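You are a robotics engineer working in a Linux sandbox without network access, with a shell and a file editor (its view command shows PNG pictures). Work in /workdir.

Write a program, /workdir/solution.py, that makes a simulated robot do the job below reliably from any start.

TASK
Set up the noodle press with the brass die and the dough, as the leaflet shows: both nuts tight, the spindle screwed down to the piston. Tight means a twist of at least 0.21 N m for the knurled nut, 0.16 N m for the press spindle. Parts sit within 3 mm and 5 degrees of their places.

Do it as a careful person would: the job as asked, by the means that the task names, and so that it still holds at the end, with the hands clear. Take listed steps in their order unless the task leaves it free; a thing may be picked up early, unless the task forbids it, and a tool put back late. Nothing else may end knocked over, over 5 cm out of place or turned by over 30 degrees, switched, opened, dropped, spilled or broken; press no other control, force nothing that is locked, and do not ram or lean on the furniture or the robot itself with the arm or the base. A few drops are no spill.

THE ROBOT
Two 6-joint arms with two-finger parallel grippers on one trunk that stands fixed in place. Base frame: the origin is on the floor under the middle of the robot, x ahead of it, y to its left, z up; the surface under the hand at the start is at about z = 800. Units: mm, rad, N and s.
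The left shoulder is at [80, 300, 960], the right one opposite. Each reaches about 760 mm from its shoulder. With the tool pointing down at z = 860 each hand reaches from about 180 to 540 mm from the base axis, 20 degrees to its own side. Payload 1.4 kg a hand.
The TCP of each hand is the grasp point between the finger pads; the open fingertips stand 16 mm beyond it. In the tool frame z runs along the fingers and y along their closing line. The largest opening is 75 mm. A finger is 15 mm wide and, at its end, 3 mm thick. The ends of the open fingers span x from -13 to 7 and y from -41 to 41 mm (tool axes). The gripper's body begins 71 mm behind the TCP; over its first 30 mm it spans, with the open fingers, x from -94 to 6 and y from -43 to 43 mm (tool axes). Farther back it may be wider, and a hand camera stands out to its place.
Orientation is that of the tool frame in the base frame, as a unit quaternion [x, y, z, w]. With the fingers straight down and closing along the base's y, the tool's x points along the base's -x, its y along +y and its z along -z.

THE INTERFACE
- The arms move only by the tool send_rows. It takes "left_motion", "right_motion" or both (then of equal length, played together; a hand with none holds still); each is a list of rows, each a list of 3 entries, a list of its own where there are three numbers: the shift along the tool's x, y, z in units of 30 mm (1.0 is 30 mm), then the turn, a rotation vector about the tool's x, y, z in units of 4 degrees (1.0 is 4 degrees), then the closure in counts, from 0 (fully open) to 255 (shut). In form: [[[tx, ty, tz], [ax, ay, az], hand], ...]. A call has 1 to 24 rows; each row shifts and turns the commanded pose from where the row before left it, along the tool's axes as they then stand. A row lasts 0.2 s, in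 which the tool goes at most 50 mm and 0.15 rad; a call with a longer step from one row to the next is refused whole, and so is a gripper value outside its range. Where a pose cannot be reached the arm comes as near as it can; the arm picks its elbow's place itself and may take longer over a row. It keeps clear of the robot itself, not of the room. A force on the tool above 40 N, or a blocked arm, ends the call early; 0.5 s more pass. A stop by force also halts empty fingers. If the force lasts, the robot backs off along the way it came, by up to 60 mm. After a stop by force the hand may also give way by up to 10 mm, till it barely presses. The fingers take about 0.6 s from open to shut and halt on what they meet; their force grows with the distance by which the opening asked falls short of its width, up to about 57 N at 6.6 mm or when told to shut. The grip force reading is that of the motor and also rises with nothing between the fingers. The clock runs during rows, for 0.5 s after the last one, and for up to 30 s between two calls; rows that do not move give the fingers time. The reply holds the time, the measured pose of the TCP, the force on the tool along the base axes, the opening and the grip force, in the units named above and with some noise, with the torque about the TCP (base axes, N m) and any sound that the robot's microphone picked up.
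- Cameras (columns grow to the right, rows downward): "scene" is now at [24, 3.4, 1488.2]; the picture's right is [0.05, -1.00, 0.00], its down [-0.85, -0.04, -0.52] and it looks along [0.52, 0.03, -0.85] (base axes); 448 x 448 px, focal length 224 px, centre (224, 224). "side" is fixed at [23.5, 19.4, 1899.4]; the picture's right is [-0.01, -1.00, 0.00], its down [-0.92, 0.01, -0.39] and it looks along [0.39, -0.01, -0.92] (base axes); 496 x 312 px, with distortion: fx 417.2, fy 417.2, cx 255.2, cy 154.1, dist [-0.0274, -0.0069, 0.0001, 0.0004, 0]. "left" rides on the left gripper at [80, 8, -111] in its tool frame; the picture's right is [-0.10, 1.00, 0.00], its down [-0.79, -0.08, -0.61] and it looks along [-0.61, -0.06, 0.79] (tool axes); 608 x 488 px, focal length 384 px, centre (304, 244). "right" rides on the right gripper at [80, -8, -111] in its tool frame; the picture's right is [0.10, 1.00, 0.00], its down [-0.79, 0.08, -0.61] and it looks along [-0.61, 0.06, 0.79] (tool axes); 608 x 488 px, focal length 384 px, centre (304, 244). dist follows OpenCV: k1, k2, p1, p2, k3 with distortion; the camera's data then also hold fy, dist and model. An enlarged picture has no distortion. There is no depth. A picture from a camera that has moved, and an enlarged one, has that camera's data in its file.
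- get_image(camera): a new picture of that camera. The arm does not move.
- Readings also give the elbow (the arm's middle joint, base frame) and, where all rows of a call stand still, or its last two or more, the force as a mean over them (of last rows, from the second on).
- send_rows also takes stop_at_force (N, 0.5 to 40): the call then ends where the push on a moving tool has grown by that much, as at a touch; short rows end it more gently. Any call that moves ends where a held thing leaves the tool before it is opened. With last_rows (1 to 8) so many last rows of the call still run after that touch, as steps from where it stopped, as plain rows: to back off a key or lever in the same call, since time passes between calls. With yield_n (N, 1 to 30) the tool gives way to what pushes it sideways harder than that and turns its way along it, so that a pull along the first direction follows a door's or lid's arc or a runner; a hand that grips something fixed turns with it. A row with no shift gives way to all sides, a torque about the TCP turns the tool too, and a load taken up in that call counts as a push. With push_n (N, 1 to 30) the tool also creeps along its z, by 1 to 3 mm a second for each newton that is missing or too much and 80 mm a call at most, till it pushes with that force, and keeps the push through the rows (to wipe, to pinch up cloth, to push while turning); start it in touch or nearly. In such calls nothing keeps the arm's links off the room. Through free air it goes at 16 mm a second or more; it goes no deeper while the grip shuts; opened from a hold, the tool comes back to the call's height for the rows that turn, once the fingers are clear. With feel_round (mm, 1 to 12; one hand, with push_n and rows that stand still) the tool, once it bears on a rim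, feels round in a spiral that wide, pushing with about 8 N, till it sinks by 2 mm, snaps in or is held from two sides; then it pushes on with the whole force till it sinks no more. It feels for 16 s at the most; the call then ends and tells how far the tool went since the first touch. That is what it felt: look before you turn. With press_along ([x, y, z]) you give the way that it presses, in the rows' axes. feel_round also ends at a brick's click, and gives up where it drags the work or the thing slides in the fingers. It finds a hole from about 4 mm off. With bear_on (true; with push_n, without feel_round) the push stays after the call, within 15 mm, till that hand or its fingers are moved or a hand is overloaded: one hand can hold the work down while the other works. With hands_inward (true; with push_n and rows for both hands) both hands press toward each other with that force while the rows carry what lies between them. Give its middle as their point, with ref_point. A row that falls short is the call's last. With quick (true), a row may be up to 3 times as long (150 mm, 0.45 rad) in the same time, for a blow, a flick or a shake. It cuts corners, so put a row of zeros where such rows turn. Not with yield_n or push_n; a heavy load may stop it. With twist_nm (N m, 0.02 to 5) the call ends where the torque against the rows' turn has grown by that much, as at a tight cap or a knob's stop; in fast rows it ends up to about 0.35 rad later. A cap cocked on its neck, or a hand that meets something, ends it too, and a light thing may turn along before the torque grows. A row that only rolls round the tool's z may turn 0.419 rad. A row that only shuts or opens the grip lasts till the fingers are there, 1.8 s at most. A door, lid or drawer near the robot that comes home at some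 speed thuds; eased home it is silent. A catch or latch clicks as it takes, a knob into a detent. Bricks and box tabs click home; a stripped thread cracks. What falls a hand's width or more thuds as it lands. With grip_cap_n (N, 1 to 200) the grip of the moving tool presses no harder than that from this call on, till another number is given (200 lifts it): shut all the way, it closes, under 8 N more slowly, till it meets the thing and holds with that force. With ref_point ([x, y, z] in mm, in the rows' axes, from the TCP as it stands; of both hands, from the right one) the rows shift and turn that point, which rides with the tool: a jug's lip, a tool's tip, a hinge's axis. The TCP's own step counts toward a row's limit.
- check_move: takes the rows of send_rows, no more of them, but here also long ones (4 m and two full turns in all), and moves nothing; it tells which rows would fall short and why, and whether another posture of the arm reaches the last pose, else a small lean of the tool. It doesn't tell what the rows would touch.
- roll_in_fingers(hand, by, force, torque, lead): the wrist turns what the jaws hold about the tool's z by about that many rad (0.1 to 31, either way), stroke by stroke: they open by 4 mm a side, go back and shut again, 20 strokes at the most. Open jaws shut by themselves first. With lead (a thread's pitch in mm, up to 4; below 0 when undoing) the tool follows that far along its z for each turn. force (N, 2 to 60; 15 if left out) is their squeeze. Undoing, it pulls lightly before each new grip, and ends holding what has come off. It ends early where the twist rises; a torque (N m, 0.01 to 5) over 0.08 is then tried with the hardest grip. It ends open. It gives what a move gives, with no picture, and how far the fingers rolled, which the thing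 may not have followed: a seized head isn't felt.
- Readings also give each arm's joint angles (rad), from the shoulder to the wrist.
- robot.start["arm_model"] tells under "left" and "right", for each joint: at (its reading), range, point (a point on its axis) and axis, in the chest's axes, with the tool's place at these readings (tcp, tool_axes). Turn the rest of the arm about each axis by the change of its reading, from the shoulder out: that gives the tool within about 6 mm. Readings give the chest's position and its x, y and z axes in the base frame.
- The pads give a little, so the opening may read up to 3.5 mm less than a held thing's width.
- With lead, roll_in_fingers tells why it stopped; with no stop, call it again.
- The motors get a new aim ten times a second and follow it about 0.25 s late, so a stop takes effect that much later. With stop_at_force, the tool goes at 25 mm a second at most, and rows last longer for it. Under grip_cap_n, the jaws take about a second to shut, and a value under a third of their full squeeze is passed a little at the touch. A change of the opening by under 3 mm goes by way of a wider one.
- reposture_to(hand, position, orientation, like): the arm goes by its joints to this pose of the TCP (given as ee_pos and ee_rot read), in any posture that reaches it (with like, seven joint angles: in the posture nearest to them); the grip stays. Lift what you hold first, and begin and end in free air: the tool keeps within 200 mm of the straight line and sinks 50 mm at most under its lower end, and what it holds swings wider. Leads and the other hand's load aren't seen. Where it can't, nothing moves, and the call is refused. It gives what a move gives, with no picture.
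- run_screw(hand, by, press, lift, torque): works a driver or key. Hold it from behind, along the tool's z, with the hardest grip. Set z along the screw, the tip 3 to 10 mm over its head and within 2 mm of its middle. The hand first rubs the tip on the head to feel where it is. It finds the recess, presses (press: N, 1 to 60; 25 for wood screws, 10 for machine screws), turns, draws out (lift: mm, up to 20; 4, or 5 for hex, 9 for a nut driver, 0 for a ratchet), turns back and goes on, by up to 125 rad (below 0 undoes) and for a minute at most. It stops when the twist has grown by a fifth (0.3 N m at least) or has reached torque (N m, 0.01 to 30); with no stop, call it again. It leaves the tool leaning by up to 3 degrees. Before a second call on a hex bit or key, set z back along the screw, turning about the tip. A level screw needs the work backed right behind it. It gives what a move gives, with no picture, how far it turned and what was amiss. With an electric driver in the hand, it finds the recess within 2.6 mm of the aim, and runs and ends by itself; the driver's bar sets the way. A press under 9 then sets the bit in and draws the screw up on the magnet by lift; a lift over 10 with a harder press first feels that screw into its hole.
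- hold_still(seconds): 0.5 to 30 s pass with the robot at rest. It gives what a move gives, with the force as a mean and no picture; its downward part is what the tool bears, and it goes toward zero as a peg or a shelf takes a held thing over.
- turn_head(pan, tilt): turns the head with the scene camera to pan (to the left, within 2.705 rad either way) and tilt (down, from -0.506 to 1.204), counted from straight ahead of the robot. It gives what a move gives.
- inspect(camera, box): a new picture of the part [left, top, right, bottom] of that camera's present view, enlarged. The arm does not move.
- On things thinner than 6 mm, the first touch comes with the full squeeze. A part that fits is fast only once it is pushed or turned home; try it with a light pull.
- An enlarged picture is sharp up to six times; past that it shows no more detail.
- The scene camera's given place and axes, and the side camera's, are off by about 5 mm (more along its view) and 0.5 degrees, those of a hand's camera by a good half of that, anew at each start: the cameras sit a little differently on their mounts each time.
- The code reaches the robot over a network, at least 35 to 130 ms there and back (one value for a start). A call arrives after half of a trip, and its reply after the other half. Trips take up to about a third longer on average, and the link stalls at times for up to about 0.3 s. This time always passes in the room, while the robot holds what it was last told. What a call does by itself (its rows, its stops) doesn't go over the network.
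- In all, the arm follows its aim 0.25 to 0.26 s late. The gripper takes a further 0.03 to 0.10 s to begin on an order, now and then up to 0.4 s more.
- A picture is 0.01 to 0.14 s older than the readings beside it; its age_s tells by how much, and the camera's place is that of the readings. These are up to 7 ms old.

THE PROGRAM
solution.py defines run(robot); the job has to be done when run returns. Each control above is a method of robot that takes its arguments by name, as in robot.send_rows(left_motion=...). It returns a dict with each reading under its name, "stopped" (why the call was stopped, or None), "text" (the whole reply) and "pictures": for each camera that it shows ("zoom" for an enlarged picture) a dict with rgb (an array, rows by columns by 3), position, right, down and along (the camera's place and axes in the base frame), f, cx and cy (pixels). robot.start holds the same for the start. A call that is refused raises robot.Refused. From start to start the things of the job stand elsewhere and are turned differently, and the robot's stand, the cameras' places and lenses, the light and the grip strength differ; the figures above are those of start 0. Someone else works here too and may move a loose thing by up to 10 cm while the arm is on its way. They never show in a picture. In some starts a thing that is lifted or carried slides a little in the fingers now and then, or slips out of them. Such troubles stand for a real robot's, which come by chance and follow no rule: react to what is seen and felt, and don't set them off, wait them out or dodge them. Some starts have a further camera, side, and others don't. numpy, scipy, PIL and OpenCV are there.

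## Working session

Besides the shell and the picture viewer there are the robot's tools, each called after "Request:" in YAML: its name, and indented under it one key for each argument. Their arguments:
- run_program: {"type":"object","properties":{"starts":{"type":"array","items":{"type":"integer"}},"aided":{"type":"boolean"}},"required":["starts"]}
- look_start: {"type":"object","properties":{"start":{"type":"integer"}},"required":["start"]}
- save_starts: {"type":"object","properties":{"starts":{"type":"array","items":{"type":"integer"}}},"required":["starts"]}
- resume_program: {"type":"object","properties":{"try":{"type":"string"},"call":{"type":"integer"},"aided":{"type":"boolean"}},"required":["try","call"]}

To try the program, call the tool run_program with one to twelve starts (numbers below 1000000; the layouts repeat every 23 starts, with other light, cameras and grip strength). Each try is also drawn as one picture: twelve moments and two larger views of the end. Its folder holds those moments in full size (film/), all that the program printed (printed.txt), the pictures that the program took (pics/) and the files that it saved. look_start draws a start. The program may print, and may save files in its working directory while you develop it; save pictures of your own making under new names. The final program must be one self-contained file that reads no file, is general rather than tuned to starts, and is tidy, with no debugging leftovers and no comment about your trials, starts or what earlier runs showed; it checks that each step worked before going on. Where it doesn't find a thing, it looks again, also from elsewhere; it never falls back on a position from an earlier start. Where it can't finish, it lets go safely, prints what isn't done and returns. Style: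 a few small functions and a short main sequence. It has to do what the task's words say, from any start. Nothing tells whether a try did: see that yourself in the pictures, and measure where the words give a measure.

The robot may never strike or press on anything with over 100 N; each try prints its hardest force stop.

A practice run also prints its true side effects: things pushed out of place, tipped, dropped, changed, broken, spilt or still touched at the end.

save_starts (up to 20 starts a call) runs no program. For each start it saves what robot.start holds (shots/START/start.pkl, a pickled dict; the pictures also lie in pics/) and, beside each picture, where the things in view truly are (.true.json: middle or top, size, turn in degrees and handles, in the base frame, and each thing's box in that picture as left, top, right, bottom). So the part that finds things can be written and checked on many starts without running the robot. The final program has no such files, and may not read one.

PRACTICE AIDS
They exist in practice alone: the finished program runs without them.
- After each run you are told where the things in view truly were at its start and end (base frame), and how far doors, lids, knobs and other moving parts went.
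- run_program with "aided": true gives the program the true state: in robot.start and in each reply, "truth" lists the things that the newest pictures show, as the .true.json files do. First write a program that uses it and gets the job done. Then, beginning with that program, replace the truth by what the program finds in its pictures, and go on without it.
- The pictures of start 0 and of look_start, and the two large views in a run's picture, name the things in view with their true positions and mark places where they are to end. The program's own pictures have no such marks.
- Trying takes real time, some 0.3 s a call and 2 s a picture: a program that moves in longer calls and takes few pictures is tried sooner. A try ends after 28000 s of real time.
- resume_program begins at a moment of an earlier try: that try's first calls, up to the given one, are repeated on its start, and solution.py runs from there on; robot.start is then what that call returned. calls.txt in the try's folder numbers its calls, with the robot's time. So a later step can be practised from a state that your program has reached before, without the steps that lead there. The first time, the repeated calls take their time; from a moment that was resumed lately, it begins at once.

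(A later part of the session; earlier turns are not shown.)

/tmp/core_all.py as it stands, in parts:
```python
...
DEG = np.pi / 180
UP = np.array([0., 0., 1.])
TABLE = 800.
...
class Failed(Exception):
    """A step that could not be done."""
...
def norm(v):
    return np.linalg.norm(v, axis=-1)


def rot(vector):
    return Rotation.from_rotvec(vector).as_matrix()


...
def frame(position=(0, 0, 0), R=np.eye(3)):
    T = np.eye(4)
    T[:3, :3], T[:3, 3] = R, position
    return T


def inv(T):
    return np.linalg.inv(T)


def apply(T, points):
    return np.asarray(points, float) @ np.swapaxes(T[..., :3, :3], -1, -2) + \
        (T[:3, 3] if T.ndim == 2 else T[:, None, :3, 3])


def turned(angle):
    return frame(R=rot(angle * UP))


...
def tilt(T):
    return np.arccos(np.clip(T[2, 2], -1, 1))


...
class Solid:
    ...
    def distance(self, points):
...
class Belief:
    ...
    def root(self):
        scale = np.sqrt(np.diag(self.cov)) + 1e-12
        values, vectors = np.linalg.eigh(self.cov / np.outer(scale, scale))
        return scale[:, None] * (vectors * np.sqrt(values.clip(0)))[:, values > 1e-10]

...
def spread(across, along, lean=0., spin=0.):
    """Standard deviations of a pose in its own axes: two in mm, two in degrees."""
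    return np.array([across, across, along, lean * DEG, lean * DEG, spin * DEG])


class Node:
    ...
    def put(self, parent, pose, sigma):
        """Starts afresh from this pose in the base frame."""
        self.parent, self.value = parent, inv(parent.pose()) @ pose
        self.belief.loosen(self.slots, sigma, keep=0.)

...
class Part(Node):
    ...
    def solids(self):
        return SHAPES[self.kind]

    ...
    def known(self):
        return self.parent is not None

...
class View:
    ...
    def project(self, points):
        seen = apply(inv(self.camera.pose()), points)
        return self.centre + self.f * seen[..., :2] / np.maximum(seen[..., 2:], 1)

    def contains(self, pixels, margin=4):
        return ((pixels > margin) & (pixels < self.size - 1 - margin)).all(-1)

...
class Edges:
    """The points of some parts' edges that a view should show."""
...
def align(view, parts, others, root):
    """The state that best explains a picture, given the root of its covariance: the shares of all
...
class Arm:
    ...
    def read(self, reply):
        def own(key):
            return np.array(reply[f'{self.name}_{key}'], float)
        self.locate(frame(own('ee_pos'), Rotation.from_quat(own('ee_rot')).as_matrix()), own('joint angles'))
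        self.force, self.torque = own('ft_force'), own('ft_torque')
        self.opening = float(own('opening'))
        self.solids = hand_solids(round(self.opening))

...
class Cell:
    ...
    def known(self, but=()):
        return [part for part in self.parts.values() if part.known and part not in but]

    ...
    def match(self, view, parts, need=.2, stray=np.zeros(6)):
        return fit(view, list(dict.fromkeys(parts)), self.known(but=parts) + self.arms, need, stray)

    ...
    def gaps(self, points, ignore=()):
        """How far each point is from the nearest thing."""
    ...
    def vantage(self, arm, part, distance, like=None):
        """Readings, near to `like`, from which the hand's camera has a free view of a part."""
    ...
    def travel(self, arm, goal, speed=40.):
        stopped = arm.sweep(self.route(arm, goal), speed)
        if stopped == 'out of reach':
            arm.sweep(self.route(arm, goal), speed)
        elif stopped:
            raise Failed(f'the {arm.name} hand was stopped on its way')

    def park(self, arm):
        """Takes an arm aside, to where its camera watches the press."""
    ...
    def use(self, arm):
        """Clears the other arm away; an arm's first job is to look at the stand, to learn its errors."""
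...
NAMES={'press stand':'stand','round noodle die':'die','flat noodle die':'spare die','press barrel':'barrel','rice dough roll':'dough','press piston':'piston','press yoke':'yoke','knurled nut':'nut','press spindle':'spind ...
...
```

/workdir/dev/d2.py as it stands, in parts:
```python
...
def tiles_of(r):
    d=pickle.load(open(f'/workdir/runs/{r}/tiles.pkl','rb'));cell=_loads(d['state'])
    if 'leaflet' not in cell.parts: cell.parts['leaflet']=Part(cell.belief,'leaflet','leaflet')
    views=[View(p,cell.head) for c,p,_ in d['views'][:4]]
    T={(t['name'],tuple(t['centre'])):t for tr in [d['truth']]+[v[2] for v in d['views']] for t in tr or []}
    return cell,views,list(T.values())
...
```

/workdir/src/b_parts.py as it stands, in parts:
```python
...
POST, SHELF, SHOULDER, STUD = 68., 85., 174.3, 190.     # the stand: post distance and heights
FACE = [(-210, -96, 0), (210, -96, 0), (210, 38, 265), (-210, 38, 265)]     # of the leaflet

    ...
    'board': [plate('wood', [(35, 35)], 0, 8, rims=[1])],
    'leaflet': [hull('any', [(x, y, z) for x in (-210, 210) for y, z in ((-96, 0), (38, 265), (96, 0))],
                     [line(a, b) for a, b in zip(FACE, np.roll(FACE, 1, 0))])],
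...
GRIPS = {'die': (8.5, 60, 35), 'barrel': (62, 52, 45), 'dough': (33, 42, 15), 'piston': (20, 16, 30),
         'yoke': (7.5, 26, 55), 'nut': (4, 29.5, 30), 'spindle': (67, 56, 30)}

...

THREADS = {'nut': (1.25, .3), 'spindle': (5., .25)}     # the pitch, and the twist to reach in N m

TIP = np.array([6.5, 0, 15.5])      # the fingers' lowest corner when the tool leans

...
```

View /workdir/v/a.png

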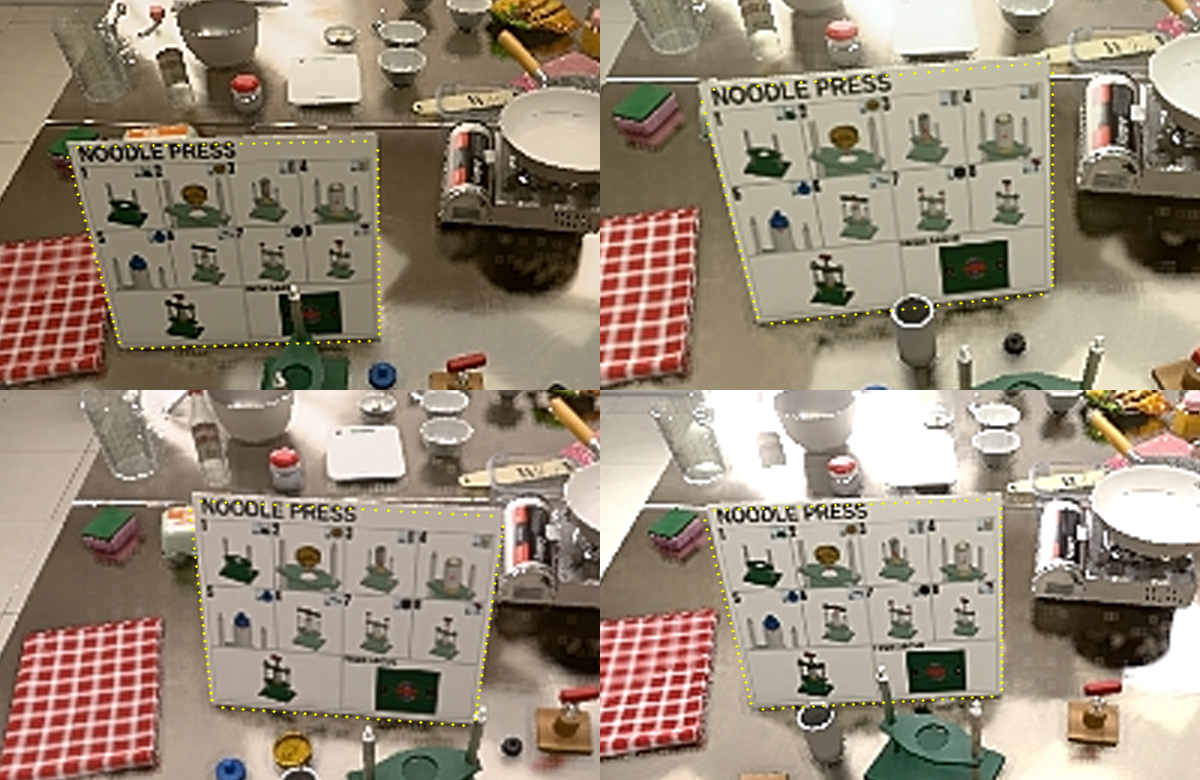

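```bash
cd /workdir; python3 - <<'E'
p='src/b_parts.py';s=open(p).read()
s=s.replace("(210, 38, 265), (-210, 38, 265)","(210, 55, 265), (-210, 55, 265)").replace("(38, 265), (96, 0)","(55, 265), (96, 0)")
s=s.replace("'nut': (4, 29.5, 30), 'spindle': (67, 56, 30)}","'nut': (5.5, 29.5, 57), 'spindle': (67, 56, 50)}")
s=s.replace("THREADS = {'nut': (1.25, .3), 'spindle': (5., .25)}     # the pitch, and the twist to reach in N m",
"""# A thread's pitch, and the twist in N m that counts as tight.
THREADS = {'nut': (1.25, .21), 'spindle': (5., .16)}""")
s=s.replace("TIP = np.array","""
def headings(first, last, step, pose=np.eye(4)):
    return [turned(angle * DEG) @ pose for angle in range(first, last, step)]


def lying(radius, middle):
    return frame((0, middle, radius), rot([np.pi / 2, 0, 0]))


# The ways in which things may rest on the table, apart from upright and round.
RESTS = {'stand': headings(0, 180, 5), 'yoke': headings(0, 180, 4), 'leaflet': headings(-130, -50, 2),
         'block': headings(0, 90, 6), 'board': headings(0, 90, 6), 'spindle': headings(0, 180, 9)}
TOPPLED = {'barrel': headings(0, 180, 9, lying(26, 42)), 'dough': headings(0, 180, 12, lying(21, 24)),
           'spindle': headings(0, 360, 6, lying(7, 76))}

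TIP = np.array""")
open(p,'w').write(s)

open('src/g_find.py','w').write('''

# ---------------------------------------------------------------- finding things

FOUND = .33                             # the share of its edges that shows that a thing is there
GRID = np.array([(x, y, 0.) for x in range(-60, 60, 3) for y in range(-60, 60, 3)])


def ground(cell, points):
    """The points set down on the table, or on the flat thing that lies there."""
    points = points * (1, 1, 0) + cell.table.pose()[:3, 3]
    heights = np.zeros(len(points))
    for part in cell.known():
        if part.kind in ('stand', 'block', 'board'):
            over = part.solids[0].distance(apply(inv(part.pose()), points + 4 * UP)) < -3
            heights[over] = part.solids[0].corners[:, 2].max()
    return points + heights[:, None] * UP


def candidates(cell, view, part, rests):
    """Poses on the table at which a part's edges find support in a view, each with its support."""
    found, body = [], part.solids[0]
    colour = cv2.dilate(view.colours[body.colour], np.ones((7, 7)))
    far = 120 * (part.kind == 'leaflet')
    for anchor in [(x, y, TABLE) for x in range(230 + 3 * far, 711 + far, 120)
                   for y in range(-480, 481, 120)]:
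        spots = ground(cell, anchor + GRID)
        spots = spots[cell.gaps(spots + 9 * UP, (part, cell.parts['block'])) > 4]
        for rest in rests:
            pixels = view.project(spots + apply(rest, body.corners).mean(0))
            likely = spots[view.contains(pixels, 12) & (colour[tuple(
                np.clip(pixels, 0, view.size - 1).astype(int).T[::-1])] > .4)]
            if not len(likely):
                continue
            part.value = inv(cell.table.pose()) @ frame(anchor) @ rest
            edges = Edges(view, [part], most=90)
            if len(edges.point) >= 16:
                support = view.support(edges, view.project(edges.point + (likely - anchor)[:, None]), 1.8)
                found.append((support.max(), view, frame(likely[support.argmax()]) @ rest))
    return found


def suppose(cell, part, pose):
    """Takes a part to rest near this pose."""
    sigma = spread(4, 0, 2 * (part.kind == 'spindle'), 4 * (part.kind in RESTS))
    if tilt(pose) > 1:
        sigma = np.array([4, .5, 4, 0, 6 * DEG, 0])
    part.put(cell.table, pose, sigma)


def confirm(cell, part, camera=None):
    """Checks by a close-up that a part is where it is thought to be."""
    corners = apply(part.pose(), part.corners())
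    view = cell.view(camera, np.r_[corners - 20, corners + 20])
    return cell.match(view, [part], FOUND) >= FOUND


def search(cell, views, part, rests):
    """Looks for a part all over the table in these views."""
    part.parent = cell.table
    found = sorted((c for view in views for c in candidates(cell, view, part, rests)), key=lambda c: -c[0])
    tried = []
    for _, view, pose in found:
        if len(tried) < 6 and all(norm(pose[:3, 3] - other[:3, 3]) > 15 for *_, other in tried):
            suppose(cell, part, pose)
            tried.append((align(view, [part], cell.known(but=[part]) + cell.arms, cell.belief.root())[0],
                          view, pose))
    for share, view, pose in sorted(tried, key=lambda t: -t[0])[:2]:
        suppose(cell, part, pose)
        if share >= FOUND and confirm(cell, part, view.camera.parent):
            return True
    part.parent = None
    return False


def locate(cell, views, part):
    """Finds a part in these views: where it was, else upright anywhere, else toppled."""
    if part.known and confirm(cell, part, views[0].camera.parent):
        return True
    return search(cell, views, part, RESTS.get(part.kind, [np.eye(4)])) or \\
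        (part.kind in TOPPLED and search(cell, views, part, TOPPLED[part.kind]))


def survey(cell):
    """With both arms aside, finds all that is on the table."""
    for arm in cell.arms:
        cell.park(arm)
    views = [cell.view(None, np.array([(x, y + dy, TABLE) for x in (180, 720) for dy in (-210, 210)]))
             for y in (-300, 0, 300)]
    for name in SEARCH_ORDER:
        part = cell.parts[name]
        if part.parent in (None, cell.table):
            locate(cell, [cell.view()] if name == 'leaflet' else views, part)


def look_around(cell, part):
    """Looks for a part with the hands' cameras, which see what is hidden from the head."""
    stand = cell.parts['stand'].pose()[:3, 3]
    for arm in cell.arms:
        cell.use(arm)
        for point in (stand * (1.25, 1.25, 1), (380, 330 * arm.side, TABLE)):
            cell.travel(arm, cell.vantage(arm, np.array(point), 340))
            if locate(cell, [cell.view(arm)], part):
                return
    raise Failed(f'the {part.name} cannot be found')


SEARCH_ORDER = ('stand', 'leaflet', 'block', 'spindle', 'board', 'yoke', 'die', 'piston', 'nut', 'second nut',
                'spare die', 'barrel', 'dough')
''')
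E
mv src/g_plan.py src/h_plan.py; mv src/h_skills.py src/i_skills.py; mv src/i_screw.py src/j_screw.py
cat > dev/d3.py <<'E'
from d2 import *
import time
G=align.__globals__
def run_one(r,show=False):
    cell,views,T=tiles_of(r);out=[];t0=time.time();log={}
    _al=align
    def al(v,p,*a): 
        x=_al(v,p,*a);log.setdefault(p[0].name,[]).append((x[0],p[0].pose()));return x
    G['align']=al
    def conf(cell,part,camera=None):
        G['align']=_al;v=views[3] if part.kind=='leaflet' else max(views[:3],key=lambda v:-norm(v.project(part.pose()[:3,3])-v.centre));q=cell.match(v,[part],FOUND);G['align']=al;return q>=FOUND
    G['confirm']=conf
    for n in SEARCH_ORDER:
        p=cell.parts[n];ok=locate(cell,views[3:] if n=='leaflet' else views[:3],p)
        ts=[t['centre'][:2] for t in T if {**NAMES,'leaflet':'leaflet'}.get(t['name'])==p.kind]
        err=lambda P:min([norm(apply(P,[0,0,p.corners()[:,2].max()/2])[:2]-t) for t in ts]+[999])
        good=max([q for q,P in log.get(n,[]) if err(P)<25]+[0]);bad=max([q for q,P in log.get(n,[]) if err(P)>=25]+[0])
        out.append('%s%s %d/%d'%(n[:5],'' if ok and err(p.pose())<25 else '!!' if ok else '??',good*100,bad*100))
    G['align']=_al;print(r,'%.0fs'%(time.time()-t0),*out,sep=' | ',flush=True)
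for r in sys.argv[1:]: run_one(r)
E
cd dev; python3 d3.py 019_start1 019_start3 019_start6 019_start12
```

```text
019_start1 | 132s | stand 71/27 | leafl 69/47 | block?? 52/22 | spind 66/47 | board!! 50/39 | yoke 56/18 | die?? 19/24 | pisto 74/72 | nut 76/25 | secon 75/24 | spare?? 67/41 | barre?? 77/38 | dough!! 71/41
019_start3 | 128s | stand 76/16 | leafl 62/37 | block?? 49/23 | spind 67/36 | board!! 37/45 | yoke 71/23 | die?? 30/19 | pisto?? 62/0 | nut 76/18 | secon 75/18 | spare?? 35/32 | barre 68/40 | dough?? 65/40
019_start6 | 123s | stand 76/20 | leafl 65/35 | block?? 51/22 | spind!! 61/49 | board?? 26/39 | yoke?? 62/16 | die 40/21 | pisto 56/0 | nut?? 73/27 | secon?? 73/27 | spare 36/31 | barre!! 0/41 | dough!! 16/41
019_start12 | 82s | stand 81/48 | leafl 53/55 | block?? 50/21 | spind 67/42 | board?? 55/31 | yoke?? 47/20 | die 55/22 | pisto?? 53/0 | nut 81/34 | secon 78/35 | spare?? 62/39 | barre 75/32 | dough 75/38
```

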